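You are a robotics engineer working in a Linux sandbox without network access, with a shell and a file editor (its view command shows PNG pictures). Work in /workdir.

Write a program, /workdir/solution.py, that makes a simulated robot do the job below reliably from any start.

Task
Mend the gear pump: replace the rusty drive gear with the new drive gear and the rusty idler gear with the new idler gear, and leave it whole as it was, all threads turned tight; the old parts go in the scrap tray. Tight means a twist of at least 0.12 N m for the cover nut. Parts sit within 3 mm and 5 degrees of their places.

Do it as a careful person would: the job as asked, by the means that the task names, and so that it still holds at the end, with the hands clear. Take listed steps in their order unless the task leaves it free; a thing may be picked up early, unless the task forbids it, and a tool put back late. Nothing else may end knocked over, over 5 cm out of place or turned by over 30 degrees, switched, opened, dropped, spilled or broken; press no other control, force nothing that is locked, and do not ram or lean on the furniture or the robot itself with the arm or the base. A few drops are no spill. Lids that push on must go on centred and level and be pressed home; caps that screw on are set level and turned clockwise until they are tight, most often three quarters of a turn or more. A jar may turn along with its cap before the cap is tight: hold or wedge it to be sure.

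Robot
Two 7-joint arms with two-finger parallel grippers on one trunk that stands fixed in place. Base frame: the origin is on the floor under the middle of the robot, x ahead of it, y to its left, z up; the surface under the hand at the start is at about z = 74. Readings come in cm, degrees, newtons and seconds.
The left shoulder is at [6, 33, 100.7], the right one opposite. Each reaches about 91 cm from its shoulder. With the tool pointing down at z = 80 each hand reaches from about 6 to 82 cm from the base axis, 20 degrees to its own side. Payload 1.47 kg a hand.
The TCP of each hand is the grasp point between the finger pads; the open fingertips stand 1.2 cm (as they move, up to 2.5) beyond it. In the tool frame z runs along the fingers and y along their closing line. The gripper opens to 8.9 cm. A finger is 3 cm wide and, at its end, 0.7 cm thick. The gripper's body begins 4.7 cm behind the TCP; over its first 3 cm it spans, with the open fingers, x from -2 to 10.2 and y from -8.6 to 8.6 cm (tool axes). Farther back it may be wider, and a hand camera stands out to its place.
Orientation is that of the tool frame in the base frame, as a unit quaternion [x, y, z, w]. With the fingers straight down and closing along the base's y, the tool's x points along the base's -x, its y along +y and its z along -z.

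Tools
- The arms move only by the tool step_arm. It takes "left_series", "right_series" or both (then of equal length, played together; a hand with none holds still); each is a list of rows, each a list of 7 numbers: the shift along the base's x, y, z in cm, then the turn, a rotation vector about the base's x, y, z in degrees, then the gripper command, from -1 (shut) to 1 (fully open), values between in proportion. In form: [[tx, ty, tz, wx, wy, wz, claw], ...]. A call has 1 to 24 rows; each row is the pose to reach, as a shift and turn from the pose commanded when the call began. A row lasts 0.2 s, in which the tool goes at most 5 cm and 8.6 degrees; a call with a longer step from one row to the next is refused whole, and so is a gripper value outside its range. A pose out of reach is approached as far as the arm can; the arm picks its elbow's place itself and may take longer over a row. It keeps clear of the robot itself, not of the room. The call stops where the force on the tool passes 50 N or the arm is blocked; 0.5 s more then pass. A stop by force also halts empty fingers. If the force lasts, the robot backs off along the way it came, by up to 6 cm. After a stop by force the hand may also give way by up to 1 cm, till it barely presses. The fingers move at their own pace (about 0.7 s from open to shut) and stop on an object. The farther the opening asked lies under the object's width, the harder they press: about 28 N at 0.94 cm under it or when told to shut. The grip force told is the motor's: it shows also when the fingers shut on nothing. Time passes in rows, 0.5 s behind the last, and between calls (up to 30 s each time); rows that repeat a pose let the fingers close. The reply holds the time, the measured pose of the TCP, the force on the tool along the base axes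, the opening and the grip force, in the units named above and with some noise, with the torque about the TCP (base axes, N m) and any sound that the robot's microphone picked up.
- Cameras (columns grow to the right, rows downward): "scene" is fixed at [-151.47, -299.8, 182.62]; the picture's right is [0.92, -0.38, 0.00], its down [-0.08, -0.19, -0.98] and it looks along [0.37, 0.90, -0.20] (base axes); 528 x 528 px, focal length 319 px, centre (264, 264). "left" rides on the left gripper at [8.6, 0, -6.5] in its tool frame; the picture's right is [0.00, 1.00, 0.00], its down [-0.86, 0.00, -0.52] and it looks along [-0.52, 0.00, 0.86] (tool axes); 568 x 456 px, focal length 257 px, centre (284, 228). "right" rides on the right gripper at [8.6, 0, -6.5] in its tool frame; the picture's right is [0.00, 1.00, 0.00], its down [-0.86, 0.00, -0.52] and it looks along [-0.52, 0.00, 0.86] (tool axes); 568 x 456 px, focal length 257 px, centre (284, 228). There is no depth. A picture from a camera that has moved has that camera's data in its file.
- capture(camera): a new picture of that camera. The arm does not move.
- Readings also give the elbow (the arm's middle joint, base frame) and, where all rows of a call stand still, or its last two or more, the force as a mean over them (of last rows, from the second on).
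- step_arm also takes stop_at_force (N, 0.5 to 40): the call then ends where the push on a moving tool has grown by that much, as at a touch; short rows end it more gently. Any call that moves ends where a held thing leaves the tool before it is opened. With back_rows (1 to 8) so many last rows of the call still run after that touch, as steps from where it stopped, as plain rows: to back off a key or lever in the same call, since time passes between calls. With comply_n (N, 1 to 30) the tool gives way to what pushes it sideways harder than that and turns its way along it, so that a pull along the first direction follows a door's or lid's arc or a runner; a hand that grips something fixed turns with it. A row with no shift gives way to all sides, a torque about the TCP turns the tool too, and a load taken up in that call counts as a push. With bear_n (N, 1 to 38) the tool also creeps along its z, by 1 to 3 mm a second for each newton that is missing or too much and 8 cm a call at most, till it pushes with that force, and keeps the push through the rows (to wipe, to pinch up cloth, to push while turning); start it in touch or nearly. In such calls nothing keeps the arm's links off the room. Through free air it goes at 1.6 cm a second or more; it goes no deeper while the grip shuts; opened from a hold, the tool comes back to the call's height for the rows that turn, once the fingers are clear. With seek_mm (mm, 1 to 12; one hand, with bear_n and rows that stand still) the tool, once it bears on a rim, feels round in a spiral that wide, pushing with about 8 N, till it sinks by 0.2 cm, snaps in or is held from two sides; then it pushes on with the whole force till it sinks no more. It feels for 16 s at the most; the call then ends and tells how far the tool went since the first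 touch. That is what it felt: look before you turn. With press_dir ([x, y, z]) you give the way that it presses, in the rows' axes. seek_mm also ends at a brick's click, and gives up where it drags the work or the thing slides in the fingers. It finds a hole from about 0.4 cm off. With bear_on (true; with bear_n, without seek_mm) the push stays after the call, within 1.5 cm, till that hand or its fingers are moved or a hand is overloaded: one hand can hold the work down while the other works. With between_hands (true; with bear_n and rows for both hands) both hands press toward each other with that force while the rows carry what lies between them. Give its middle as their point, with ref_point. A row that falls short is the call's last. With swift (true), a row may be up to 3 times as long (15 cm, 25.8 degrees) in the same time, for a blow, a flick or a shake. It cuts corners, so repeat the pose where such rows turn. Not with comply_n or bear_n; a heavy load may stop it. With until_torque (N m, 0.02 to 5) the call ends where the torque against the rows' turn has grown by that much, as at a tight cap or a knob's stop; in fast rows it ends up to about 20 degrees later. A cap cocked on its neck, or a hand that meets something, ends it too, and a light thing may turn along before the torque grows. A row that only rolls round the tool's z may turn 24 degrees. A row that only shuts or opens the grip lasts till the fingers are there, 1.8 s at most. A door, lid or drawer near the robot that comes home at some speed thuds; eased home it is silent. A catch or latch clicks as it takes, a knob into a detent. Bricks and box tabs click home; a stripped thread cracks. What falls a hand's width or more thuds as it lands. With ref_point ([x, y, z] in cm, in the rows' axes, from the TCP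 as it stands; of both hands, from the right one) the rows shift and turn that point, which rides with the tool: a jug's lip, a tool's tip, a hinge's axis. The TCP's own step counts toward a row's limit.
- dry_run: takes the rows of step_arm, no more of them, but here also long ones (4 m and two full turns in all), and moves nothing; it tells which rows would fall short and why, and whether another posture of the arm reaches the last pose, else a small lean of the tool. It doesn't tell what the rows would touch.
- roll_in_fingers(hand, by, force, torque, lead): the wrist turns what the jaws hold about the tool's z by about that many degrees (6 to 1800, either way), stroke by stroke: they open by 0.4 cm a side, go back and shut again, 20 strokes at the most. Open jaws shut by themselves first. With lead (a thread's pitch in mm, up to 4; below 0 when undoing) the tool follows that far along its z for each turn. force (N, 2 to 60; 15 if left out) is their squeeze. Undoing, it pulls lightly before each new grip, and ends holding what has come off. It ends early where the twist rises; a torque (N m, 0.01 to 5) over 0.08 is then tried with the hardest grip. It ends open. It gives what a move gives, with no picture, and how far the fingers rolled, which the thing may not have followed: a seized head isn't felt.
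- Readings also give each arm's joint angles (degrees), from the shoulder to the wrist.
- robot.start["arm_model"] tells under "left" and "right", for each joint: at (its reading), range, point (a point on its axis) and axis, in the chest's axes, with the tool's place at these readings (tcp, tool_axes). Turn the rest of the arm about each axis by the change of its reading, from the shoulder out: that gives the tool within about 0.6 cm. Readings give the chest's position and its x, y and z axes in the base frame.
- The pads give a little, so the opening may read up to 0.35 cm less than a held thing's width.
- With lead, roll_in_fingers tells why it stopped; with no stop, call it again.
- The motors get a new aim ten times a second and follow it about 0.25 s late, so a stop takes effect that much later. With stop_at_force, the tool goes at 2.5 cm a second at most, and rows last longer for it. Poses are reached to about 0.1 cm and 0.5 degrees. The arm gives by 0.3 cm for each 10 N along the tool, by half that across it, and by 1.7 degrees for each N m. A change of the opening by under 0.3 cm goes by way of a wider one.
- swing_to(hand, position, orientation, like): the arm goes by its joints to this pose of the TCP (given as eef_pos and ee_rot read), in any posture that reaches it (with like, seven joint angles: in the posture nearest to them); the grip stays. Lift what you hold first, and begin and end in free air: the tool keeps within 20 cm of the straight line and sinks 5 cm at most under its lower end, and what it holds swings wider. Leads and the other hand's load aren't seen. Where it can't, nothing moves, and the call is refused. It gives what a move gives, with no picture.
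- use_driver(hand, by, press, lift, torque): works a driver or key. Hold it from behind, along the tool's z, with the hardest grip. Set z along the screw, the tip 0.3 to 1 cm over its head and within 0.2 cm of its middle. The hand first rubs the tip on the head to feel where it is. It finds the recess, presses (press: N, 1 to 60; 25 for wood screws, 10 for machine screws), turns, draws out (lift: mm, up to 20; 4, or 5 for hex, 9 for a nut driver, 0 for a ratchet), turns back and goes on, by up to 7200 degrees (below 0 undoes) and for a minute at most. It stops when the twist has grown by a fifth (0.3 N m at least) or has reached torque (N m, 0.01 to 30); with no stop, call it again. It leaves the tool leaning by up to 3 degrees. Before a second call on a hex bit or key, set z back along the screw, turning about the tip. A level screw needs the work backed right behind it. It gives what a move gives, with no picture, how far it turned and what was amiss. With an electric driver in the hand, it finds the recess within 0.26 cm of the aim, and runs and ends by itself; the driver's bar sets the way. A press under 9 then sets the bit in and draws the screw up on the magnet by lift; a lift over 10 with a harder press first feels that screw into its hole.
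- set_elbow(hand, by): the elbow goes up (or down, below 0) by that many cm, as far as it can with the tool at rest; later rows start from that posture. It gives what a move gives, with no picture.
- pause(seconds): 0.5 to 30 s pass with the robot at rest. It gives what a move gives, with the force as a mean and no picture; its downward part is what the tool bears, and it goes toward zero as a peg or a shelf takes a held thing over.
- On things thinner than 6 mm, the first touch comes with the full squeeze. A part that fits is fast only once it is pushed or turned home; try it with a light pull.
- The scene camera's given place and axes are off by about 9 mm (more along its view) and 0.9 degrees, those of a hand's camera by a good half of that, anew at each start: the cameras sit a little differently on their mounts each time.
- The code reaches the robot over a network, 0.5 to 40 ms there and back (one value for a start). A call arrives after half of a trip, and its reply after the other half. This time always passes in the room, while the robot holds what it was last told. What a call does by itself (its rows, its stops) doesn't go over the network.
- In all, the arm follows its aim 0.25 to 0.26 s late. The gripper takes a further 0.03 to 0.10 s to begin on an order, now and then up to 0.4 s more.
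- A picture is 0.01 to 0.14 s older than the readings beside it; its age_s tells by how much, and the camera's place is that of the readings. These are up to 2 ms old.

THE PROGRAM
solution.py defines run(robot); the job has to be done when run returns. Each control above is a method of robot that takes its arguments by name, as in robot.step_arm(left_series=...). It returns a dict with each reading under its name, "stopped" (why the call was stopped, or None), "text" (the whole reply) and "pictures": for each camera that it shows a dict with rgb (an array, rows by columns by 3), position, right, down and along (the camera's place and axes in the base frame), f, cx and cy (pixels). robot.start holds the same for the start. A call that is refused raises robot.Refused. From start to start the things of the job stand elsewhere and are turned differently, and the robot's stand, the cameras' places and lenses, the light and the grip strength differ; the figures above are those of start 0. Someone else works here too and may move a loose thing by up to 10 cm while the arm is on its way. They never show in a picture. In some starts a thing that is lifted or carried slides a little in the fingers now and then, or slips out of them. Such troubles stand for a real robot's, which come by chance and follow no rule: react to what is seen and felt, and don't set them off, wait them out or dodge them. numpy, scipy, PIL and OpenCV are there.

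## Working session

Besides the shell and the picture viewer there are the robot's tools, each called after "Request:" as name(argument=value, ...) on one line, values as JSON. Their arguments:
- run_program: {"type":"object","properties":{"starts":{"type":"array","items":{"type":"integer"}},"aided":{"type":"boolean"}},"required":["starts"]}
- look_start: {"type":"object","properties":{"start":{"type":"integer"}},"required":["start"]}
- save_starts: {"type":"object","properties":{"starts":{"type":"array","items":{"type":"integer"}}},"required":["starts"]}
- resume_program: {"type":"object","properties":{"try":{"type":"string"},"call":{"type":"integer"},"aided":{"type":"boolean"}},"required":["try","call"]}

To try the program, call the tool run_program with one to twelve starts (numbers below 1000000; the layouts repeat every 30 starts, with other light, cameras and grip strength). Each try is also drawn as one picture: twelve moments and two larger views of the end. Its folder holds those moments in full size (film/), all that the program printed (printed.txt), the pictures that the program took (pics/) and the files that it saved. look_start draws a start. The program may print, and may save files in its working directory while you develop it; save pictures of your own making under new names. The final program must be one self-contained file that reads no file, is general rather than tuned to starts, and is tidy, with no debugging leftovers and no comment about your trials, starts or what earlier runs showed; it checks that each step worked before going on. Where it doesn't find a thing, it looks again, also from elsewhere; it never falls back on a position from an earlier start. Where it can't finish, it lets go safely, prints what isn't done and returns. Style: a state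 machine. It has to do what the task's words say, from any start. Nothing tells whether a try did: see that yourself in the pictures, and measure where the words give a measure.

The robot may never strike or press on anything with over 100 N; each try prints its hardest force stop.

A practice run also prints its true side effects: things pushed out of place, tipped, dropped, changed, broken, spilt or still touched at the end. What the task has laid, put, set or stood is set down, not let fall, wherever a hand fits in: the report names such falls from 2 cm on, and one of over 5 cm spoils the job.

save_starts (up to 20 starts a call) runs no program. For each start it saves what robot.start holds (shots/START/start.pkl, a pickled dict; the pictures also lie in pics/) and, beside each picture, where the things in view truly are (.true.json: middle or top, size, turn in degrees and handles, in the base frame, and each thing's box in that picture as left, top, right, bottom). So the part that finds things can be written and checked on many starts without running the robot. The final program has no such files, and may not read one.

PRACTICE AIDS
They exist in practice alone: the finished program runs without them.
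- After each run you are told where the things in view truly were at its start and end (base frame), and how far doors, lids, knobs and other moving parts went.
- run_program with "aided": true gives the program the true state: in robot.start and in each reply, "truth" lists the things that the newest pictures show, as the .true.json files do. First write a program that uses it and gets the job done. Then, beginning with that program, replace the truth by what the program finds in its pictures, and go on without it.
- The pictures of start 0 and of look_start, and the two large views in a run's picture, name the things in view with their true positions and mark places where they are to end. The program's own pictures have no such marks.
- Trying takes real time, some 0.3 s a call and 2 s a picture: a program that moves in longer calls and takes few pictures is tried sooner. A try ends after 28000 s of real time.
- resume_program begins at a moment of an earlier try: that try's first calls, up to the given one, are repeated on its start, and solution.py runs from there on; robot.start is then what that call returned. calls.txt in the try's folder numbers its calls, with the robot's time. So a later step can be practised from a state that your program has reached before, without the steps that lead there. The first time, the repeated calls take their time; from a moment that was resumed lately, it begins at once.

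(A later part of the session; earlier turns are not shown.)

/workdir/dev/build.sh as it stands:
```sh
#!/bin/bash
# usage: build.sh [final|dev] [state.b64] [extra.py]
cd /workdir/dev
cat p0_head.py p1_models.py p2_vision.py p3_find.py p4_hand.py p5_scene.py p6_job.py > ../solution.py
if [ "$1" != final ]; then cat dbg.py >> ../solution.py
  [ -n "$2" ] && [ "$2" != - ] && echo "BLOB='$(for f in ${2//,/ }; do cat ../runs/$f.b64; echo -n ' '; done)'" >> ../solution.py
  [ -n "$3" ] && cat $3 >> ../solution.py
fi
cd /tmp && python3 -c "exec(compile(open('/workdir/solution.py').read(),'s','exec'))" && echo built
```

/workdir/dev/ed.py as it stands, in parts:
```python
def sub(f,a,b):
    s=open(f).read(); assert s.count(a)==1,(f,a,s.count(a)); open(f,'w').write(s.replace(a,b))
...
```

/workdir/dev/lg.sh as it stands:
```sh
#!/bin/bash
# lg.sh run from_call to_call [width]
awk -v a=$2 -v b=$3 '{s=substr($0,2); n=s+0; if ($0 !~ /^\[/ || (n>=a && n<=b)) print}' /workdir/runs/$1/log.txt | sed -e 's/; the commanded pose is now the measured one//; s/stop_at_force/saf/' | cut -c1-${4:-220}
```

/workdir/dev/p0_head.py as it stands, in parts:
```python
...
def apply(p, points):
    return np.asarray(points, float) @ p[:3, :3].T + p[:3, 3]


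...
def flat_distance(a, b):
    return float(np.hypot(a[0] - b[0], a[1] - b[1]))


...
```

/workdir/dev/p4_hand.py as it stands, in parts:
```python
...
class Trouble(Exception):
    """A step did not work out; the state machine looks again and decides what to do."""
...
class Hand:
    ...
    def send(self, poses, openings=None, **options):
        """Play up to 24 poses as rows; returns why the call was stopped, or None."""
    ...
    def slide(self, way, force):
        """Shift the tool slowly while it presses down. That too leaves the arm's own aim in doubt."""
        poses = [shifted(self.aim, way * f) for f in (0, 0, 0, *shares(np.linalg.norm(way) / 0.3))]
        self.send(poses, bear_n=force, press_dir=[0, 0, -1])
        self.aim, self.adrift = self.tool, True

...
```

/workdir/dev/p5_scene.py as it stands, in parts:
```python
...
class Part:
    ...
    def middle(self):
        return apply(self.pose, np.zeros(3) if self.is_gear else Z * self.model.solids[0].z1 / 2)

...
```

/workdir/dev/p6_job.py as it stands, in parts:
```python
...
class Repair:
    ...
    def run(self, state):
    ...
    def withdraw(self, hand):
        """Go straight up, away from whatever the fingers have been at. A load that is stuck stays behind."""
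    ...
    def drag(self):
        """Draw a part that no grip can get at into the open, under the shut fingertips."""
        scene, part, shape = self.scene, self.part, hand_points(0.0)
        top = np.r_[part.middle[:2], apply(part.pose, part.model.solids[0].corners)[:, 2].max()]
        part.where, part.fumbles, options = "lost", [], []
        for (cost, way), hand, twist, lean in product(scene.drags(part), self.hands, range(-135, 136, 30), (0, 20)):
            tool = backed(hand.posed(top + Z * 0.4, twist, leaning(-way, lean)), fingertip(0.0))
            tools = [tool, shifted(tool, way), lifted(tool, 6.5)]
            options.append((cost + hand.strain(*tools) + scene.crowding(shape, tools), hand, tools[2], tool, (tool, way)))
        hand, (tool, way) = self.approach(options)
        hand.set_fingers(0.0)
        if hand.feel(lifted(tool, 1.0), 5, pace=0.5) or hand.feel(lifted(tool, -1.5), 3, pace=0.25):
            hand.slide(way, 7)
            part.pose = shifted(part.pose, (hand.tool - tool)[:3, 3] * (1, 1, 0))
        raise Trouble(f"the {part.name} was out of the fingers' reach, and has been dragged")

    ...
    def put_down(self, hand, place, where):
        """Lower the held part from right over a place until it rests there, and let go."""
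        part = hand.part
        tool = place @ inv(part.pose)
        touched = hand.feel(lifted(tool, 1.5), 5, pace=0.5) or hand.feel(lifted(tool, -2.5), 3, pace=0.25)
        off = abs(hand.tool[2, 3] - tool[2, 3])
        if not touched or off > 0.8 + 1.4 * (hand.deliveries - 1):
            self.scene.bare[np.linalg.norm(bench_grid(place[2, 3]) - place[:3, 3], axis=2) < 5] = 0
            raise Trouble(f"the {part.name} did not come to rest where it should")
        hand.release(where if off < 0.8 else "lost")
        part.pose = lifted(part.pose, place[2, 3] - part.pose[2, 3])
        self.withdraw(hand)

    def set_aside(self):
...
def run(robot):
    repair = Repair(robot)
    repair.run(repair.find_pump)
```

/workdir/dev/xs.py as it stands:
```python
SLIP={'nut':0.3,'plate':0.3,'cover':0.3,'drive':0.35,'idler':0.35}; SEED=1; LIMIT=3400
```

Request:
resume_program(try="017_start3", call=170, aided=true)

```text
start 3: the program ran to its end; ended at 612 s after 152 calls; force stops 0; side effects: none; picture: runs/021_start3/film.png
truly, at the start (base frame, cm): new drive gear middle [60.1, 7.5, 78.7], turned 64.0 degrees; new idler gear middle [39.7, 11.7, 77.4], turned 115.0 degrees; wear plate middle [51.0, 8.5, 80.9], turned -90.0 degrees; pump cover middle [51.0, 8.5, 82.4], turned -90.0 degrees; cover nut middle [51.0, 14.3, 83.7], turned -90.0 degrees; cover nut middle [51.0, 2.7, 83.7], turned -90.0 degrees; rusty drive gear middle [51.0, 10.3, 80.3], turned -90.0 degrees; scrap top [40.0, -17.5, 74.4], turned -90.0 degrees; scrap tray middle [40.0, -17.5, 75.7], turned -90.0 degrees; leaflet middle [80.2, 7.2, 87.3], turned -96.0 degrees
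truly, at the end (base frame, cm): new drive gear middle [60.1, 7.5, 78.7], turned 64.0 degrees; new idler gear middle [38.5, 15.7, 76.1], turned 149.0 degrees; wear plate middle [64.1, 37.1, 74.4], turned -35.0 degrees; pump cover middle [46.4, 30.7, 75.0], turned -122.0 degrees; cover nut middle [56.9, 28.2, 74.7], turned 30.0 degrees; cover nut middle [65.2, 26.4, 74.7], turned 90.0 degrees; rusty drive gear middle [51.0, 10.3, 80.3], turned -90.0 degrees; rusty idler gear middle [51.0, 6.7, 79.0], turned -75.0 degrees; scrap top [40.0, -17.5, 74.4], turned -90.0 degrees; leaflet middle [80.2, 7.2, 87.3], turned -96.0 degrees; scrap tray middle [40.0, -17.5, 75.7], turned -90.0 degrees
t405.3 In drag: the cover nut was out of the fingers' reach, and has been dragged
t432.6 In drag: the wear plate was out of the fingers' reach, and has been dragged
t459.3 In drag: the pump cover was out of the fingers' reach, and has been dragged
t487.6 In drag: the new idler gear was out of the fingers' reach, and has been dragged
t527.6 In drag: the new idler gear was out of the fingers' reach, and has been dragged
t567.5 In drag: the new idler gear was out of the fingers' reach, and has been dragged
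t601.1 In drag: the cover nut was out of the fingers' reach, and has been dragged
```

```bash
cd /workdir/dev; ./lg.sh 021_start3 0 900 200 | grep -E "BEFORE|AFTER|bear_n|saf|PRINT|REFUSED|Error|COLOUR|FIND_G" | sed 's/ j \[.*\]//'
```

```text
[170 t   0.0 r 445] BEFORE cover nut [51.5  26.09 74.81]
[174 t 399.1 r 451]    step_ l n11 {'saf': 5} [51.47 26.07 79.39] F [-0.3, 0.0, 0.1] T [-0.02, 0.03, -0.01] op 0.01 21.8 
[175 t 401.1 r 453]    step_ l n10 {'saf': 3} [51.52 26.13 77.95] F [-0.3, -0.4, 0.5] T [0.01, 0.04, 0.02] op 0.01 21.7 stopped in row 8 (left hand): FORCE; lies on th
[176 t 405.3 r 460]    step_ l n18 {'bear_n': 7, 'press_dir': [0, 0, -1]} [56.07 26.17 77.92] F [-1.6, -0.3, 7.3] T [0.0, 0.06, 0.02] op 0.01 21.2 
[176 t 405.3 r 460] PRINT In drag: the cover nut was out of the fingers' reach, and has been dragged
[190 t 417.6 r 478]   COLOUR_FITS cover nut True 0.0s
[190 t 417.6 r 478] AFTER cover nut [56.85 28.1  74.81] loose
[190 t 417.6 r 478] BEFORE wear plate [60.52 34.95 74.46]
[194 t 426.4 r 485]    step_ l n11 {'saf': 5} [60.49 34.98 78.79] F [0.6, 0.2, 0.1] T [0.0, 0.02, 0.04] op 0.01 21.7 
[195 t 428.5 r 487]    step_ l n10 {'saf': 3} [60.5  35.   77.24] F [-0.1, 0.5, 0.8] T [0.02, 0.01, 0.06] op 0.01 21.4 stopped in row 8 (left hand): FORCE; lies on th
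[196 t 432.6 r 495]    step_ l n18 {'bear_n': 7, 'press_dir': [0, 0, -1]} [64.5  37.21 77.24] F [-0.6, -0.8, 6.7] T [0.05, 0.05, -0.02] op 0.01 20.9 
[196 t 432.6 r 495] PRINT In drag: the wear plate was out of the fingers' reach, and has been dragged
[211 t 444.7 r 512]   COLOUR_FITS wear plate True 0.0s
[211 t 444.7 r 512] AFTER wear plate [64.14 37.08 74.43] loose
[211 t 444.7 r 512] BEFORE pump cover [42.39 30.48 74.86]
[215 t 453.3 r 518]    step_ l n11 {'saf': 5} [42.48 30.59 79.61] F [0.1, -0.1, 1.1] T [-0.02, 0.01, -0.01] op 0.0 19.9 
[216 t 455.1 r 520]    step_ l n10 {'saf': 3} [42.56 30.51 78.53] F [-1.5, 0.1, -0.9] T [0.0, -0.03, 0.0] op 0.0 19.3 stopped in row 6 (left hand): FORCE; lies on the ro
[217 t 459.3 r 527]    step_ l n18 {'bear_n': 7, 'press_dir': [0, 0, -1]} [47.15 30.55 78.52] F [-1.4, 0.5, 6.5] T [0.04, 0.03, 0.02] op 0.0 20.9 
[217 t 459.3 r 527] PRINT In drag: the pump cover was out of the fingers' reach, and has been dragged
[231 t 469.5 r 541]   COLOUR_FITS pump cover True 0.0s
[231 t 469.5 r 541] AFTER pump cover [46.36 30.5  74.83] loose
[231 t 469.5 r 541] BEFORE new idler gear [39.73 11.67 77.97]
[237 t 483.4 r 550]    step_ r n11 {'saf': 5} [39.82 11.88 83.24] F [1.2, -0.8, -0.4] T [0.03, 0.01, -0.02] op 0.0 18.7 stopped in row 11 (right hand): FORCE; lies on 
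[238 t 487.6 r 554]    step_ r n18 {'bear_n': 7, 'press_dir': [0, 0, -1]} [41.94 15.71 81.72] F [0.0, -0.4, -0.1] T [0.01, 0.02, 0.02] op 0.0 17.7 
[238 t 487.6 r 554] PRINT In drag: the new idler gear was out of the fingers' reach, and has been dragged
[254 t 506.0 r 572]   FIND_GEAR idler [41.85 15.3  76.11] axis [0.5  0.87 0.01] 0.51 TRUE [41.6, 14.9, 76.1] y150.0 t90 2.8s
[254 t 506.0 r 572]   COLOUR_FITS new idler gear True 0.1s
[254 t 506.0 r 572] AFTER new idler gear [41.85 15.3  76.11] loose
[254 t 506.0 r 572] BEFORE new idler gear [41.85 15.3  76.11]
[260 t 521.3 r 585]    step_ r n11 {'saf': 5} [41.86 15.33 82.03] F [0.4, -1.3, 0.2] T [0.01, -0.03, 0.0] op 0.0 21.7 
[261 t 523.4 r 587]    step_ r n10 {'saf': 3} [41.9  15.32 80.55] F [-0.3, -0.6, 0.7] T [0.04, -0.01, -0.03] op 0.0 21.9 stopped in row 8 (right hand): FORCE; lies on t
[262 t 527.6 r 591]    step_ r n18 {'bear_n': 7, 'press_dir': [0, 0, -1]} [39.77 19.25 80.46] F [0.5, -0.9, 6.6] T [-0.07, 0.03, 0.01] op 0.0 21.3 
[262 t 527.6 r 591] PRINT In drag: the new idler gear was out of the fingers' reach, and has been dragged
[278 t 544.6 r 612]   FIND_GEAR idler [38.18 20.35 76.17] axis [0.5  0.86 0.  ] 0.47 TRUE [37.9, 19.9, 76.1] y150.0 t90 4.0s
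[278 t 544.6 r 612]   COLOUR_FITS new idler gear True 0.2s
[278 t 544.6 r 612] AFTER new idler gear [38.18 20.35 76.17] loose
[278 t 544.6 r 612] BEFORE new idler gear [38.18 20.35 76.17]
[284 t 561.1 r 624]    step_ r n11 {'saf': 5} [38.19 20.3  82.09] F [0.1, 0.9, -0.4] T [-0.03, 0.03, 0.05] op 0.01 22.1 
[285 t 563.4 r 626]    step_ r n10 {'saf': 3} [38.22 20.4  80.46] F [-0.1, 0.2, 0.0] T [-0.02, 0.02, 0.01] op 0.01 22.1 stopped in row 9 (right hand): FORCE; lies on th
[286 t 567.5 r 630]    step_ r n18 {'bear_n': 7, 'press_dir': [0, 0, -1]} [38.23 16.26 80.46] F [-0.3, 2.1, 8.3] T [0.06, -0.01, 0.02] op 0.01 21.8 
[286 t 567.5 r 630] PRINT In drag: the new idler gear was out of the fingers' reach, and has been dragged
[302 t 584.6 r 652]   FIND_GEAR idler [38.73 16.07 76.14] axis [0.51 0.86 0.01] 0.52 TRUE [38.5, 15.7, 76.1] y149.0 t90 2.9s
[302 t 584.6 r 652]   COLOUR_FITS new idler gear True 0.1s
[302 t 584.6 r 652] AFTER new idler gear [38.73 16.07 76.14] loose
[302 t 584.6 r 652] BEFORE cover nut [62.01 24.55 74.81]
[306 t 594.8 r 661]    step_ l n11 {'saf': 5} [61.8  24.45 79.57] F [-0.8, -0.3, -0.5] T [-0.03, -0.04, -0.04] op 0.0 22.1 
[307 t 596.9 r 662]    step_ l n10 {'saf': 3} [61.85 24.42 77.94] F [-0.6, -0.5, 0.0] T [-0.01, -0.01, -0.01] op 0.0 22.1 stopped in row 8 (left hand): FORCE; lies on
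[308 t 601.1 r 669]    step_ l n18 {'bear_n': 7, 'press_dir': [0, 0, -1]} [65.75 26.68 77.92] F [-1.5, -0.8, 6.6] T [-0.03, 0.02, -0.01] op 0.0 20.8 
[308 t 601.1 r 669] PRINT In drag: the cover nut was out of the fingers' reach, and has been dragged
[322 t 612.1 r 684]   COLOUR_FITS cover nut True 0.0s
[322 t 612.1 r 684] AFTER cover nut [65.2  26.36 74.81] loose
```

```bash
cd /workdir/dev; python3 - <<'E'
from ed import *
sub('p4_hand.py',"self.send(poses, bear_n=force, press_dir=[0, 0, -1])","self.send(poses, bear_n=force, press_dir=[0, 0, -1], stop_at_force=force + 12)")
sub('p6_job.py',"""        top = np.r_[part.middle[:2], apply(part.pose, part.model.solids[0].corners)[:, 2].max()]
""","""        corners = apply(part.pose, part.model.corners)
        top = np.r_[part.middle[:2], max(c[2] for c in corners if flat_distance(c, part.middle) < 3.6)]
""")
E
sed -i 's/colour_fits=lambda \*a:_G\[.job.\].part.is_rusty/colour_fits=lambda v,p,P:p is _G["job"].part/' fake.py
cat > x3.py <<'E'
def SCRIPT(j):
    sc=j.scene
    for part in (sc.nuts[0],):
        j.jobs=[(part,'pump')]; j.setbacks=0
        globals()['STOP']=lambda s,n: n=='hunt' or s.setbacks>3
        j.run(j.drag)
E
./build.sh dev; timeout 500 python3 fake.py 3 7 28 2>&1 | tail -8; ./build.sh dev 017_start3/s0170_pick_up x3.py
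```

```text
built
t585.6 The pump is mended.
   robot time 586 calls 365 pics 46 cpu 9
== layout 7 None
t630.9 The pump is mended.
   robot time 631 calls 413 pics 51 cpu 9
== layout 28 None
t610.0 The pump is mended.
   robot time 610 calls 373 pics 46 cpu 8
built
```

Request:
resume_program(try="017_start3", call=170, aided=true)

```text
start 3: the program ran to its end; ended at 409 s after 8 calls; force stops 0; side effects: none; picture: runs/022_start3/film.png
truly, at the start (base frame, cm): new drive gear middle [60.1, 7.5, 78.7], turned 64.0 degrees; new idler gear middle [39.7, 11.7, 77.4], turned 115.0 degrees; wear plate middle [51.0, 8.5, 80.9], turned -90.0 degrees; pump cover middle [51.0, 8.5, 82.4], turned -90.0 degrees; cover nut middle [51.0, 14.3, 83.7], turned -90.0 degrees; cover nut middle [51.0, 2.7, 83.7], turned -90.0 degrees; rusty drive gear middle [51.0, 10.3, 80.3], turned -90.0 degrees; scrap top [40.0, -17.5, 74.4], turned -90.0 degrees; scrap tray middle [40.0, -17.5, 75.7], turned -90.0 degrees; leaflet middle [80.2, 7.2, 87.3], turned -96.0 degrees
truly, at the end (base frame, cm): new drive gear middle [60.1, 7.5, 78.7], turned 64.0 degrees; new idler gear middle [39.7, 11.7, 77.4], turned 115.0 degrees; wear plate middle [60.4, 35.0, 74.4], turned -30.0 degrees; pump cover middle [42.5, 30.5, 75.0], turned -120.0 degrees; cover nut middle [56.6, 28.1, 74.7], turned 30.0 degrees; cover nut middle [62.0, 24.5, 74.7], turned 90.0 degrees; rusty drive gear middle [51.0, 10.3, 80.3], turned -90.0 degrees; rusty idler gear middle [51.0, 6.7, 79.0], turned -75.0 degrees; scrap top [40.0, -17.5, 74.4], turned -90.0 degrees; leaflet middle [80.2, 7.2, 87.3], turned -96.0 degrees; scrap tray middle [40.0, -17.5, 75.7], turned -90.0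 degrees
t405.4 In drag: the cover nut was out of the fingers' reach, and has been dragged
```

```bash
cd /workdir/dev; ./lg.sh 022_start3 0 900 250 | tail -8; sed -i 's/SEED=1; LIMIT=3400/SEED=2; LIMIT=4000/' xs.py; ./build.sh dev - xs.py
```

```text
[174 t 399.2 r   6]    step_ l n11 {'saf': 5} [51.53 26.06 79.4 ] F [-0.6, 0.7, -0.3] T [0.0, 0.02, 0.03] op 0.0 21.9 j [24, 15, -15, 130, 7, 35, -20] 
[175 t 401.3 r   8]    step_ l n10 {'saf': 3} [51.55 26.09 77.94] F [0.1, 1.1, 0.6] T [-0.01, -0.01, 0.0] op 0.0 21.6 j [24, 17, -15, 130, 8, 33, -21] stopped in row 8 (left hand): FORCE; lies on the row's line, as far along as the tool got
[176 t 405.4 r  14]    step_ l n18 {'bear_n': 7, 'press_dir': [0, 0, -1], 'saf': 19} [55.98 26.08 77.92] F [-2.4, 0.3, 8.1] T [0.02, 0.12, 0.02] op 0.0 21.3 j [21, 24, -14, 120, 9, 37, -22] 
[176 t 405.4 r  14] PRINT In drag: the cover nut was out of the fingers' reach, and has been dragged
[176 t 405.4 r  14] STATE recover cover nut rss 119
[177 t 407.6 r  16]    step_ l n2  [55.93 26.1  77.97] F [-0.01, -0.24, 1.46] T [0.01, -0.01, -0.01] op 3.18 0.0 j [22, 24, -14, 121, 9, 37, -22] 
[178 t 408.6 r  17]    step_ l n2  [56.08 26.12 84.64] F [-0.5, 0.2, -0.4] T [0.03, 0.0, -0.01] op 3.18 0.0 j [22, 16, -15, 118, 6, 46, -20] 
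[178 t 408.6 r  17] STATE hunt cover nut rss 119
built
```

```bash
cd /workdir/dev; python3 - <<'E'
from ed import *
sub('p6_job.py',"""        raise Trouble(f"the {part.name} was out of the fingers' reach, and has been dragged")""","""        self.withdraw(hand)
        raise Trouble(f"the {part.name} was out of the fingers' reach, and has been dragged")""")
E
./build.sh dev - xs.py; rm -rf ../runs/019* ../runs/020* ../runs/021* ../runs/022*; df -h /workdir | tail -1
```

```text
built
/dev/vda        252G  3.5G   78G   5% /
```

Request:
run_program(starts=[20,21,24,25,26,29,18,28], aided=true)

```text
start 20: the program ran to its end; ended at 2551 s after 1457 calls; force stops 0; side effects: none; picture: runs/023_start20/film.png
truly, at the start (base frame, cm): new drive gear middle [43.3, 16.3, 78.7], turned -108.0 degrees; new idler gear middle [68.9, -5.3, 77.4], turned 41.0 degrees; wear plate middle [56.0, 18.5, 80.9], turned -90.0 degrees; pump cover middle [56.0, 18.5, 82.4], turned -90.0 degrees; cover nut middle [56.0, 24.3, 83.7], turned -90.0 degrees; cover nut middle [56.0, 12.7, 83.7], turned -90.0 degrees; rusty drive gear middle [56.0, 20.3, 80.3], turned -90.0 degrees; scrap top [45.0, -7.5, 74.4], turned -90.0 degrees; scrap tray middle [45.0, -7.5, 75.7], turned -90.0 degrees
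truly, at the end (base frame, cm): new drive gear middle [74.7, 23.7, 76.3], turned -89.0 degrees; new idler gear middle [72.1, -8.2, 76.1], turned -8.0 degrees; rusty drive gear middle [43.9, -8.2, 76.3], turned -165.0 degrees; rusty idler gear middle [41.1, -2.6, 76.4], turned -31.0 degrees; scrap top [45.0, -7.5, 74.4], turned -90.0 degrees; turning holder middle [49.3, -78.2, 78.3], turned -90.0 degrees; boring holder middle [58.8, -78.2, 78.2], turned -90.0 degrees
t176.9 In set_aside: the cover nut slipped out of the fingers
t307.0 In set_aside: the cover nut slipped out of the fingers
t350.3 In drag: the cover nut was out of the fingers' reach, and has been dragged
t384.4 In drag: the cover nut was out of the fingers' reach, and has been dragged
t419.0 In drag: the cover nut was out of the fingers' reach, and has been dragged
t449.1 In drag: the cover nut was out of the fingers' reach, and has been dragged
t578.7 In scrap: the rusty idler gear slipped out of the fingers
t665.4 In mount: the new drive gear slipped out of the fingers
t873.5 In hunt: the new drive gear is not to be seen
t1075.5 In hunt: the new drive gear is not to be seen
t1305.6 In hunt: the new drive gear is not to be seen
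t1543.2 In hunt: the new drive gear is not to be seen
t1847.6 In hunt: the new drive gear is not to be seen
t2109.7 In hunt: the new drive gear is not to be seen
t2339.1 In drag: the new drive gear was out of the fingers' reach, and has been dragged
t2537.8 In hunt: the new drive gear is not to be seen
t2551.1 Not done: new drive gear to the pump; new idler gear to the pump; wear plate to the pump; pump cover to the pump; cover nut to the pump; cover nut to the pump.

start 21: the program ran to its end; ended at 975 s after 549 calls; force stops 0; side effects: none; picture: runs/023_start21/film.png
truly, at the start (base frame, cm): new drive gear middle [63.7, 8.2, 78.7], turned 17.0 degrees; new idler gear middle [63.8, -8.7, 77.4], turned -112.0 degrees; wear plate middle [51.0, 8.5, 80.9], turned -90.0 degrees; pump cover middle [51.0, 8.5, 82.4], turned -90.0 degrees; cover nut middle [51.0, 14.3, 83.7], turned -90.0 degrees; cover nut middle [51.0, 2.7, 83.7], turned -90.0 degrees; rusty drive gear middle [51.0, 10.3, 80.3], turned -90.0 degrees; scrap top [40.0, -17.5, 74.4], turned -90.0 degrees; scrap tray middle [40.0, -17.5, 75.7], turned -90.0 degrees; leaflet middle [81.2, 13.2, 87.3], turned -80.0 degrees
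truly, at the end (base frame, cm): new drive gear middle [51.0, 10.3, 80.3], turned 88.0 degrees; wear plate middle [51.0, 8.5, 80.9], turned -90.0 degrees; pump cover middle [51.0, 8.5, 82.4], turned -90.0 degrees; cover nut middle [51.0, 14.3, 83.7], turned 12.0 degrees; cover nut middle [51.0, 2.7, 83.7], turned 44.0 degrees; rusty drive gear middle [40.0, -19.2, 76.5], turned -157.0 degrees; rusty idler gear middle [41.4, -14.1, 76.5], turned -150.0 degrees; scrap top [40.0, -17.5, 74.4], turned -90.0 degrees; scrap tray middle [40.0, -17.5, 75.7], turned -90.0 degrees
t295.4 In pick_up: the pump cover slipped out of the fingers
t339.2 In set_aside: the pump cover slipped out of the fingers
t481.7 In mount: the new drive gear slipped out of the fingers
t571.9 In mount: the new idler gear slipped out of the fingers
t638.4 In drag: the new idler gear was out of the fingers' reach, and has been dragged
t706.8 In mount: the wear plate slipped out of the fingers
t975.1 The pump is mended.

start 24: the program ran to its end; ended at 679 s after 364 calls; force stops 0; side effects: none; picture: runs/023_start24/film.png
truly, at the start (base frame, cm): new drive gear middle [61.7, -6.6, 78.7], turned 144.0 degrees; new idler gear middle [39.3, 1.5, 77.4], turned 78.0 degrees; wear plate middle [51.0, 3.5, 80.9], turned -90.0 degrees; pump cover middle [51.0, 3.5, 82.4], turned -90.0 degrees; cover nut middle [51.0, 9.3, 83.7], turned -90.0 degrees; cover nut middle [51.0, -2.3, 83.7], turned -90.0 degrees; rusty drive gear middle [51.0, 5.3, 80.3], turned -90.0 degrees; scrap top [40.0, -22.5, 74.4], turned -90.0 degrees; scrap tray middle [40.0, -22.5, 75.7], turned -90.0 degrees
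truly, at the end (base frame, cm): new drive gear middle [51.0, 5.3, 80.3], turned 150.0 degrees; wear plate middle [51.0, 3.6, 80.9], turned -90.0 degrees; pump cover middle [51.0, 3.5, 82.4], turned -90.0 degrees; cover nut middle [51.0, 9.3, 83.7], turned -17.0 degrees; cover nut middle [51.0, -2.3, 83.7], turned 44.0 degrees; rusty drive gear middle [40.4, -23.9, 76.5], turned 62.0 degrees; rusty idler gear middle [40.6, -17.9, 76.4], turned 31.0 degrees; scrap top [40.0, -22.5, 74.4], turned -90.0 degrees; scrap tray middle [40.0, -22.5, 75.7], turned -90.0 degrees
t679.5 The pump is mended.

start 25: the program ran to its end; ended at 913 s after 513 calls; force stops 0; side effects: none; picture: runs/023_start25/film.png
truly, at the start (base frame, cm): new drive gear middle [50.6, -25.3, 78.7], turned 6.0 degrees; new idler gear middle [62.0, 5.9, 77.4], turned 10.0 degrees; wear plate middle [51.0, 3.5, 80.9], turned -90.0 degrees; pump cover middle [51.0, 3.5, 82.4], turned -90.0 degrees; cover nut middle [51.0, 9.3, 83.7], turned -90.0 degrees; cover nut middle [51.0, -2.3, 83.7], turned -90.0 degrees; rusty drive gear middle [51.0, 5.3, 80.3], turned -90.0 degrees; scrap top [40.0, -22.5, 74.4], turned -90.0 degrees; scrap tray middle [40.0, -22.5, 75.7], turned -90.0 degrees
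truly, at the end (base frame, cm): new drive gear middle [51.0, 5.3, 80.3], turned 0.0 degrees; wear plate middle [51.0, 3.6, 80.9], turned -90.0 degrees; pump cover middle [51.0, 3.5, 82.4], turned -90.0 degrees; cover nut middle [51.0, 9.3, 83.7], turned 14.0 degrees; cover nut middle [51.0, -2.3, 83.7], turned -48.0 degrees; rusty drive gear middle [39.5, -24.2, 76.5], turned -152.0 degrees; rusty idler gear middle [41.3, -19.1, 76.4], turned -150.0 degrees; scrap top [40.0, -22.5, 74.4], turned -90.0 degrees; scrap tray middle [40.0, -22.5, 75.7], turned -90.0 degrees
t329.1 In set_aside: the wear plate slipped out of the fingers
t473.6 In mount: the new idler gear slipped out of the fingers
t581.2 In mount: the new idler gear slipped out of the fingers
t686.8 In mount: the cover nut slipped out of the fingers
t912.5 The pump is mended.

start 26: the program ran to its end; ended at 1115 s after 658 calls; force stops 0; side effects: none; picture: runs/023_start26/film.png
truly, at the start (base frame, cm): new drive gear middle [71.5, 10.3, 78.7], turned -143.0 degrees; new idler gear middle [57.6, -13.3, 77.4], turned -122.0 degrees; wear plate middle [56.0, 8.5, 80.9], turned -90.0 degrees; pump cover middle [56.0, 8.5, 82.4], turned -90.0 degrees; cover nut middle [56.0, 14.3, 83.7], turned -90.0 degrees; cover nut middle [56.0, 2.7, 83.7], turned -90.0 degrees; rusty drive gear middle [56.0, 10.3, 80.3], turned -90.0 degrees; scrap top [45.0, -17.5, 74.4], turned -90.0 degrees; scrap tray middle [45.0, -17.5, 75.7], turned -90.0 degrees
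truly, at the end (base frame, cm): new drive gear middle [56.0, 10.3, 80.3], turned -147.0 degrees; wear plate middle [56.0, 8.5, 80.9], turned -90.0 degrees; pump cover middle [56.0, 8.5, 82.4], turned -90.0 degrees; cover nut middle [56.0, 14.3, 83.7], turned -8.0 degrees; cover nut middle [56.0, 2.7, 83.7], turned 19.0 degrees; rusty drive gear middle [43.4, -14.9, 76.5], turned 144.0 degrees; rusty idler gear middle [47.9, -20.0, 76.4], turned 61.0 degrees; scrap top [45.0, -17.5, 74.4], turned -90.0 degrees; scrap tray middle [45.0, -17.5, 75.7], turned -90.0 degrees
t292.7 In pick_up: the pump cover slipped out of the fingers
t358.5 In set_aside: the wear plate slipped out of the fingers
t439.4 In scrap: the rusty idler gear slipped out of the fingers
t509.8 In mount: the new drive gear slipped out of the fingers
t568.7 In drag: the new drive gear was out of the fingers' reach, and has been dragged
t601.2 In set_aside: the new drive gear slipped out of the fingers
t644.6 In set_aside: the new drive gear slipped out of the fingers
t796.8 In mount: the wear plate slipped out of the fingers
t863.5 In mount: the pump cover slipped out of the fingers
t1115.3 The pump is mended.

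start 29: the program ran to its end; ended at 789 s after 380 calls; force stops 0; side effects: gp cover is still touched; picture: runs/023_start29/film.png
truly, at the start (base frame, cm): new drive gear middle [51.9, -6.7, 78.7], turned -3.0 degrees; new idler gear middle [64.9, 6.3, 77.4], turned -45.0 degrees; wear plate middle [51.0, 8.5, 80.9], turned -90.0 degrees; pump cover middle [51.0, 8.5, 82.4], turned -90.0 degrees; cover nut middle [51.0, 14.3, 83.7], turned -90.0 degrees; cover nut middle [51.0, 2.7, 83.7], turned -90.0 degrees; rusty drive gear middle [51.0, 10.3, 80.3], turned -90.0 degrees; scrap top [40.0, -17.5, 74.4], turned -90.0 degrees; scrap tray middle [40.0, -17.5, 75.7], turned -90.0 degrees
truly, at the end (base frame, cm): new drive gear middle [51.0, 10.4, 80.3], turned -1.0 degrees; new idler gear middle [51.0, 6.7, 79.0], turned -164.0 degrees; wear plate middle [51.0, 8.5, 80.9], turned -90.0 degrees; pump cover middle [42.0, 47.9, 104.0], turned 23.0 degrees; rusty drive gear middle [39.1, -18.9, 76.5], turned -157.0 degrees; rusty idler gear middle [40.2, -13.5, 76.4], turned -97.0 degrees; scrap top [40.0, -17.5, 74.4], turned -90.0 degrees; scrap tray middle [40.0, -17.5, 75.7], turned -90.0 degrees
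t293.4 In set_aside: the pump cover slipped out of the fingers
t349.6 In set_aside: the wear plate slipped out of the fingers
t499.9 In mount: the new idler gear slipped out of the fingers
t679.1 In mount: the pump cover does not go home
t777.1 In mount: the pump cover does not go home
t781.5 In set_aside: no hand has a clear way there
t782.8 In set_aside: no hand has a clear way there
t782.8 In set_aside: no hand has a clear way there
t782.8 In set_aside: no hand has a clear way there
t782.8 In set_aside: no hand has a clear way there
t782.8 In set_aside: no hand has a clear way there
t782.8 In set_aside: no hand has a clear way there
t782.8 In finish: no hand has a clear way there
t789.0 Not done: pump cover to the pump; cover nut to the pump; cover nut to the pump.

start 18: the program ran to its end; ended at 1111 s after 557 calls; force stops 0; side effects: none; picture: runs/023_start18/film.png
truly, at the start (base frame, cm): new drive gear middle [52.3, -18.9, 78.7], turned 111.0 degrees; new idler gear middle [67.1, -16.1, 76.1], turned 92.0 degrees; wear plate middle [51.0, 8.5, 80.9], turned -90.0 degrees; pump cover middle [51.0, 8.5, 82.4], turned -90.0 degrees; cover nut middle [51.0, 14.3, 83.7], turned -90.0 degrees; cover nut middle [51.0, 2.7, 83.7], turned -90.0 degrees; rusty drive gear middle [51.0, 10.3, 80.3], turned -90.0 degrees; scrap top [40.0, -17.5, 74.4], turned -90.0 degrees; scrap tray middle [40.0, -17.5, 75.7], turned -90.0 degrees; leaflet middle [72.5, 14.9, 87.3], turned -94.0 degrees
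truly, at the end (base frame, cm): new drive gear middle [51.0, 10.3, 80.3], turned 132.0 degrees; wear plate middle [51.0, 8.5, 80.9], turned -90.0 degrees; pump cover middle [51.0, 8.5, 82.4], turned -90.0 degrees; cover nut middle [51.0, 14.3, 83.7], turned 10.0 degrees; cover nut middle [51.0, 2.7, 83.7], turned 42.0 degrees; rusty drive gear middle [39.5, -19.5, 76.5], turned -147.0 degrees; rusty idler gear middle [39.6, -13.1, 76.5], turned -118.0 degrees; scrap top [40.0, -17.6, 74.4], turned -90.0 degrees; scrap tray middle [40.0, -17.6, 75.7], turned -90.0 degrees
t493.5 In mount: the new idler gear slipped out of the fingers
t539.7 In mount: the new idler gear slipped out of the fingers
t580.9 In pick_up: the fingers met something on their way down
t610.5 In drag: the new idler gear was out of the fingers' reach, and has been dragged
t732.1 In mount: the new idler gear does not go home
t1110.8 The pump is mended.

start 28: the program ran to its end; ended at 879 s after 472 calls; force stops 0; side effects: none; picture: runs/023_start28/film.png
truly, at the start (base frame, cm): new drive gear middle [45.1, -30.7, 76.5], turned -99.0 degrees; new idler gear middle [31.2, -5.9, 77.4], turned -63.0 degrees; wear plate middle [46.0, -1.5, 80.9], turned -90.0 degrees; pump cover middle [46.0, -1.5, 82.4], turned -90.0 degrees; cover nut middle [46.0, 4.3, 83.7], turned -90.0 degrees; cover nut middle [46.0, -7.3, 83.7], turned -90.0 degrees; rusty drive gear middle [46.0, 0.3, 80.3], turned -90.0 degrees; scrap top [34.6, -27.4, 74.4], turned -91.0 degrees; scrap tray middle [34.6, -27.4, 75.7], turned -91.0 degrees; leaflet middle [66.9, -10.5, 87.3], turned -84.0 degrees
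truly, at the end (base frame, cm): new drive gear middle [46.0, 0.3, 80.3], turned 124.0 degrees; wear plate middle [46.0, -1.5, 80.9], turned -90.0 degrees; pump cover middle [46.0, -1.5, 82.4], turned -90.0 degrees; cover nut middle [46.0, 4.3, 83.7], turned 71.0 degrees; cover nut middle [46.0, -7.3, 83.7], turned 44.0 degrees; rusty drive gear middle [32.6, -29.6, 76.5], turned -153.0 degrees; rusty idler gear middle [35.3, -23.3, 76.4], turned -98.0 degrees; scrap top [34.6, -27.4, 74.4], turned -91.0 degrees; scrap tray middle [34.6, -27.4, 75.7], turned -91.0 degrees
t307.4 In set_aside: the pump cover slipped out of the fingers
t562.3 In mount: the pump cover slipped out of the fingers
t640.8 In mount: the cover nut slipped out of the fingers
t666.9 In mount: the cover nut slipped out of the fingers
t878.9 The pump is mended.
```

```bash
cd /workdir/dev; for s in 21 26; do n=$(grep -m1 "pick_up: the pump cover slipped" ../runs/023_start$s/log.txt | sed 's/^\[ *\([0-9]*\).*/\1/'); ./lg.sh 023_start$s $((n-6)) $((n+1)) 240 | grep -v dry; done; grep -E "STATE|PRINT|FIND_|GRIP|REFIT|PLACE|LOOK [0-9]" ../runs/023_start29/log.txt | awk '/set_aside pump cover/{f=1} f' | grep -iE "cover|FIND_|LOOK|GRIP" | cut -c1-200 | head -24
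```

```text
[139 t 284.7 r 375]    step_ l n2  [60.54 24.59 83.77] F [-0.1, 0.2, -1.8] T [-0.02, 0.01, -0.03] op 3.2 0.1 j [27, 26, -20, 107, 11, 50, 61] 
[139 t 284.7 r 375] STATE pick_up pump cover rss 342
[141 t 287.1 r 377]    step_ l n9  [50.95  8.47 89.42] F [1.0, 0.1, -0.2] T [-0.05, 0.0, 0.0] op 8.88 0.1 j [46, 13, -18, 114, 5, 54, 116] 
[141 t 287.1 r 377]   GRIP left width 5.6 mounts True lean in part 0 twist,lean 119.0 0.0 gaps 0.75
[142 t 288.4 r 378]    step_ l n1  [51.03  8.44 88.39] F [0.6, 0.2, -0.7] T [0.02, 0.02, 0.01] op 7.09 0.0 j [45, 14, -18, 115, 5, 52, 115] 
[143 t 290.9 r 381]    step_ l n10 {'saf': 6} [51.    8.63 83.78] F [0.0, -0.7, -0.3] T [0.01, 0.01, -0.01] op 7.09 0.1 j [44, 18, -17, 117, 7, 45, 114] 
[144 t 292.2 r 385]    step_ l n2  [50.98  8.64 83.77] F [-0.15, -0.07, 0.51] T [0.18, 0.06, 0.0] op 5.61 27.9 j [44, 18, -17, 117, 7, 45, 114] 
[145 t 295.4 r 391]    step_ l n10 {'saf': 15} [51.02  8.62 88.93] F [0.1, -0.4, 0.1] T [-0.04, 0.02, -0.04] op 0.01 22.3 j [45, 13, -17, 114, 5, 53, 115] stopped in row 10 (left hand): the held thing left the tool
[145 t 295.4 r 391] PRINT In pick_up: the pump cover slipped out of the fingers
[145 t 295.4 r 391] STATE recover pump cover rss 342
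[146 t 296.8 r 392]    step_ l n2  [51.02  8.62 88.93] F [-0.07, -0.03, 0.11] T [0.02, -0.01, 0.0] op 3.2 0.2 j [45, 13, -17, 114, 5, 53, 115] 
[135 t 283.0 r 385]    step_ l n2  [60.36 35.06 83.97] F [0.0, -0.2, -0.2] T [-0.01, 0.0, -0.03] op 3.25 0.1 j [36, 29, -42, 108, 25, 51, 71] 
[135 t 283.0 r 385] STATE pick_up pump cover rss 342
[137 t 285.5 r 387]    step_ l n9  [55.97  8.46 89.33] F [0.8, 0.6, 0.1] T [-0.05, 0.0, -0.02] op 8.9 0.0 j [60, 26, -39, 102, 18, 59, 104] 
[137 t 285.5 r 387]   GRIP left width 5.6 mounts True lean in part 0 twist,lean 116.0 0.0 gaps 0.75
[138 t 286.7 r 388]    step_ l n1  [55.99  8.41 88.37] F [-0.5, -0.1, -0.1] T [0.02, 0.0, 0.0] op 7.08 0.1 j [60, 26, -39, 102, 19, 58, 104] 
[139 t 289.3 r 390]    step_ l n10 {'saf': 6} [56.07  8.46 83.71] F [1.1, 1.3, 0.3] T [0.02, 0.0, -0.01] op 7.08 0.1 j [58, 30, -36, 105, 22, 52, 102] 
[140 t 290.4 r 394]    step_ l n2  [56.04  8.46 83.71] F [-0.09, -0.06, 0.03] T [-0.11, -0.01, 0.05] op 5.59 23.1 j [58, 30, -36, 105, 22, 52, 102] 
[141 t 292.7 r 400]    step_ l n10 {'saf': 15} [55.97  8.42 87.81] F [-0.8, 0.4, 0.2] T [0.0, 0.0, -0.02] op 0.0 18.7 j [59, 26, -38, 103, 19, 57, 104] stopped in row 10 (left hand): the held thing left the tool
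[141 t 292.7 r 400] PRINT In pick_up: the pump cover slipped out of the fingers
[141 t 292.7 r 400] STATE recover pump cover rss 342
[142 t 294.1 r 401]    step_ l n2  [55.99  8.42 87.83] F [0.1, -0.1, 0.02] T [0.0, -0.04, 0.02] op 3.21 0.1 j [59, 26, -38, 103, 19, 57, 104] 
[143 t 289.9 r 374] STATE set_aside pump cover rss 339
[146 t 293.4 r 379] PRINT In set_aside: the pump cover slipped out of the fingers
[146 t 293.4 r 379] STATE recover pump cover rss 339
[148 t 295.6 r 381] STATE hunt pump cover rss 339
[152 t 298.2 r 385]   LOOK 21 left aim-tool [ 0.06 -0.05  0.04  0.    0.   -0.4 ]
[156 t 301.2 r 388]   LOOK 22 left aim-tool [ 0.   -0.03  0.03 -0.16 -0.02 -0.38]
[160 t 304.2 r 392]   LOOK 23 left aim-tool [-0.05  0.03 -0.06  0.36 -0.14 -0.31]
[160 t 304.2 r 395]   FIND_FLAT [31.14  8.31 74.37] [ 3.7 -1.4 13.1] 0.58 TRUE [31.2, 8.3, 75.0] y-77.0 t176 2.3s
[160 t 304.2 r 396]   REFIT pump cover seated score 0.24 change [ 0.02 -0.01 -0.02] [ 0.1  0.1 -0.1] mid [51.05  8.51 82.15] y0.0 t0.1 TRUE [31.2, 8.3, 75.0] y-77.0 t176 1.5s
[160 t 304.2 r 404]   FIND_COCKED [49.79 10.24 84.33] [-1.8 24.9 -5. ] 0.26 TRUE [31.2, 8.3, 75.0] y-77.0 t176 7.9s
[160 t 304.2 r 404] STATE pick_up pump cover rss 339
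[162 t 318.3 r 415]   GRIP left width 5.6 mounts True lean in part 0 twist,lean -32.0 4.0 gaps 0.59
[164 t 319.3 r 416]   LOOK 24 left aim-tool [ 0.09  0.   -0.11 -0.01  0.3  -0.41]
[164 t 319.3 r 417]   REFIT pump cover  score 0.46 change [-0.02  0.06 -0.  ] [ 0.   0.  -0.1] mid [31.11  8.32 75.16] y-167.1 t3.9 TRUE [31.2, 8.3, 75.0] y-77.0 t176 0.1s
[168 t 324.9 r 424] STATE set_aside pump cover rss 339
[172 t 327.9 r 431]   LOOK 25 left aim-tool [-0.03 -0.04  0.04 -0.12  0.49 -0.4 ]
[172 t 327.9 r 431]   REFIT pump cover held score 0.41 change [-0.03  0.02  0.01] [-0.  -0.8  0. ] mid [36.53  8.08 88.33] y-179.7 t1.0 TRUE [36.5, 8.0, 88.2] y-90.0 t179 0.0s
[178 t 339.4 r 449]   GRIP left width 5.6 mounts True lean in part 0 twist,lean -61.0 0.0 gaps 0.55
[185 t 349.6 r 464] STATE recover wear plate rss 339
[191 t 353.9 r 469]   LOOK 26 left aim-tool [ 0.01 -0.04  0.01 -0.02  0.16  0.11]
[195 t 356.9 r 473]   LOOK 27 left aim-tool [ 0.04  0.09 -0.09  0.05 -0.11  0.01]
[199 t 360.9 r 477]   LOOK 28 left aim-tool [ 0.    0.04  0.03  0.    0.03 -0.17]
[199 t 360.9 r 486]   FIND_COCKED [43.4   5.33 74.22] [  0.  -18.6   1. ] 0.14 TRUE [51.0, 8.5, 80.9] y-90.0 t0 6.2s
[199 t 360.9 r 486]   FIND_FLAT [42.7   1.79 74.08] [0.  0.  2.8] 0.11 TRUE [51.0, 8.5, 80.9] y-90.0 t0 8.6s
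```

```bash
cd /workdir; ls; ls dev; wc -l dev/p*.py; cp -r dev/v4 /tmp/v4check 2>/dev/null; mkdir -p dev/v5; cp dev/p[0-6]*.py dev/v5/; cat dev/build.sh
```

```text
dev
pics
runs
shots
solution.py
start0
t_list.py
t_mont.py
t_mont2.py
v
a1.py
a2.py
a3.py
ba.py
build.sh
cal.pkl
dbg.py
e1.py
e2.py
e3.py
e4.py
e5.py
e6.py
e7.py
e8.py
ed.py
eps.pkl
fake.py
geo.py
k1.pkl
k18.pkl
k23.pkl
k27.pkl
k28.pkl
k37.pkl
k70.pkl
k8.pkl
layouts.pkl
lg.sh
lib0.py
mont.py
ortho.py
p0_head.py
p1_models.py
p2_vision.py
p3_find.py
p4_hand.py
p5_scene.py
p6_job.py
t1.py
t2.py
t3.py
t4.py
t40.py
t41.py
t42.py
t43.py
t44.py
t45.py
t46.py
t5.py
t50.py
t51.py
t52.py
t53.py
t6.py
t60.py
t61.py
t62.py
t63.py
t64.py
t65.py
t66.py
t67.py
t7.py
t8.py
t9.py
tr.py
tv.py
v1
v2
v3
v4
x1.py
x2.py
x3.py
xs.py
   85 dev/p0_head.py
  220 dev/p1_models.py
  223 dev/p2_vision.py
  234 dev/p3_find.py
  274 dev/p4_hand.py
  217 dev/p5_scene.py
  656 dev/p6_job.py
 1909 total
#!/bin/bash
# usage: build.sh [final|dev] [state.b64] [extra.py]
cd /workdir/dev
cat p0_head.py p1_models.py p2_vision.py p3_find.py p4_hand.py p5_scene.py p6_job.py > ../solution.py
if [ "$1" != final ]; then cat dbg.py >> ../solution.py
  [ -n "$2" ] && [ "$2" != - ] && echo "BLOB='$(for f in ${2//,/ }; do cat ../runs/$f.b64; echo -n ' '; done)'" >> ../solution.py
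  [ -n "$3" ] && cat $3 >> ../solution.py
fi
cd /tmp && python3 -c "exec(compile(open('/workdir/solution.py').read(),'s','exec'))" && echo built
```

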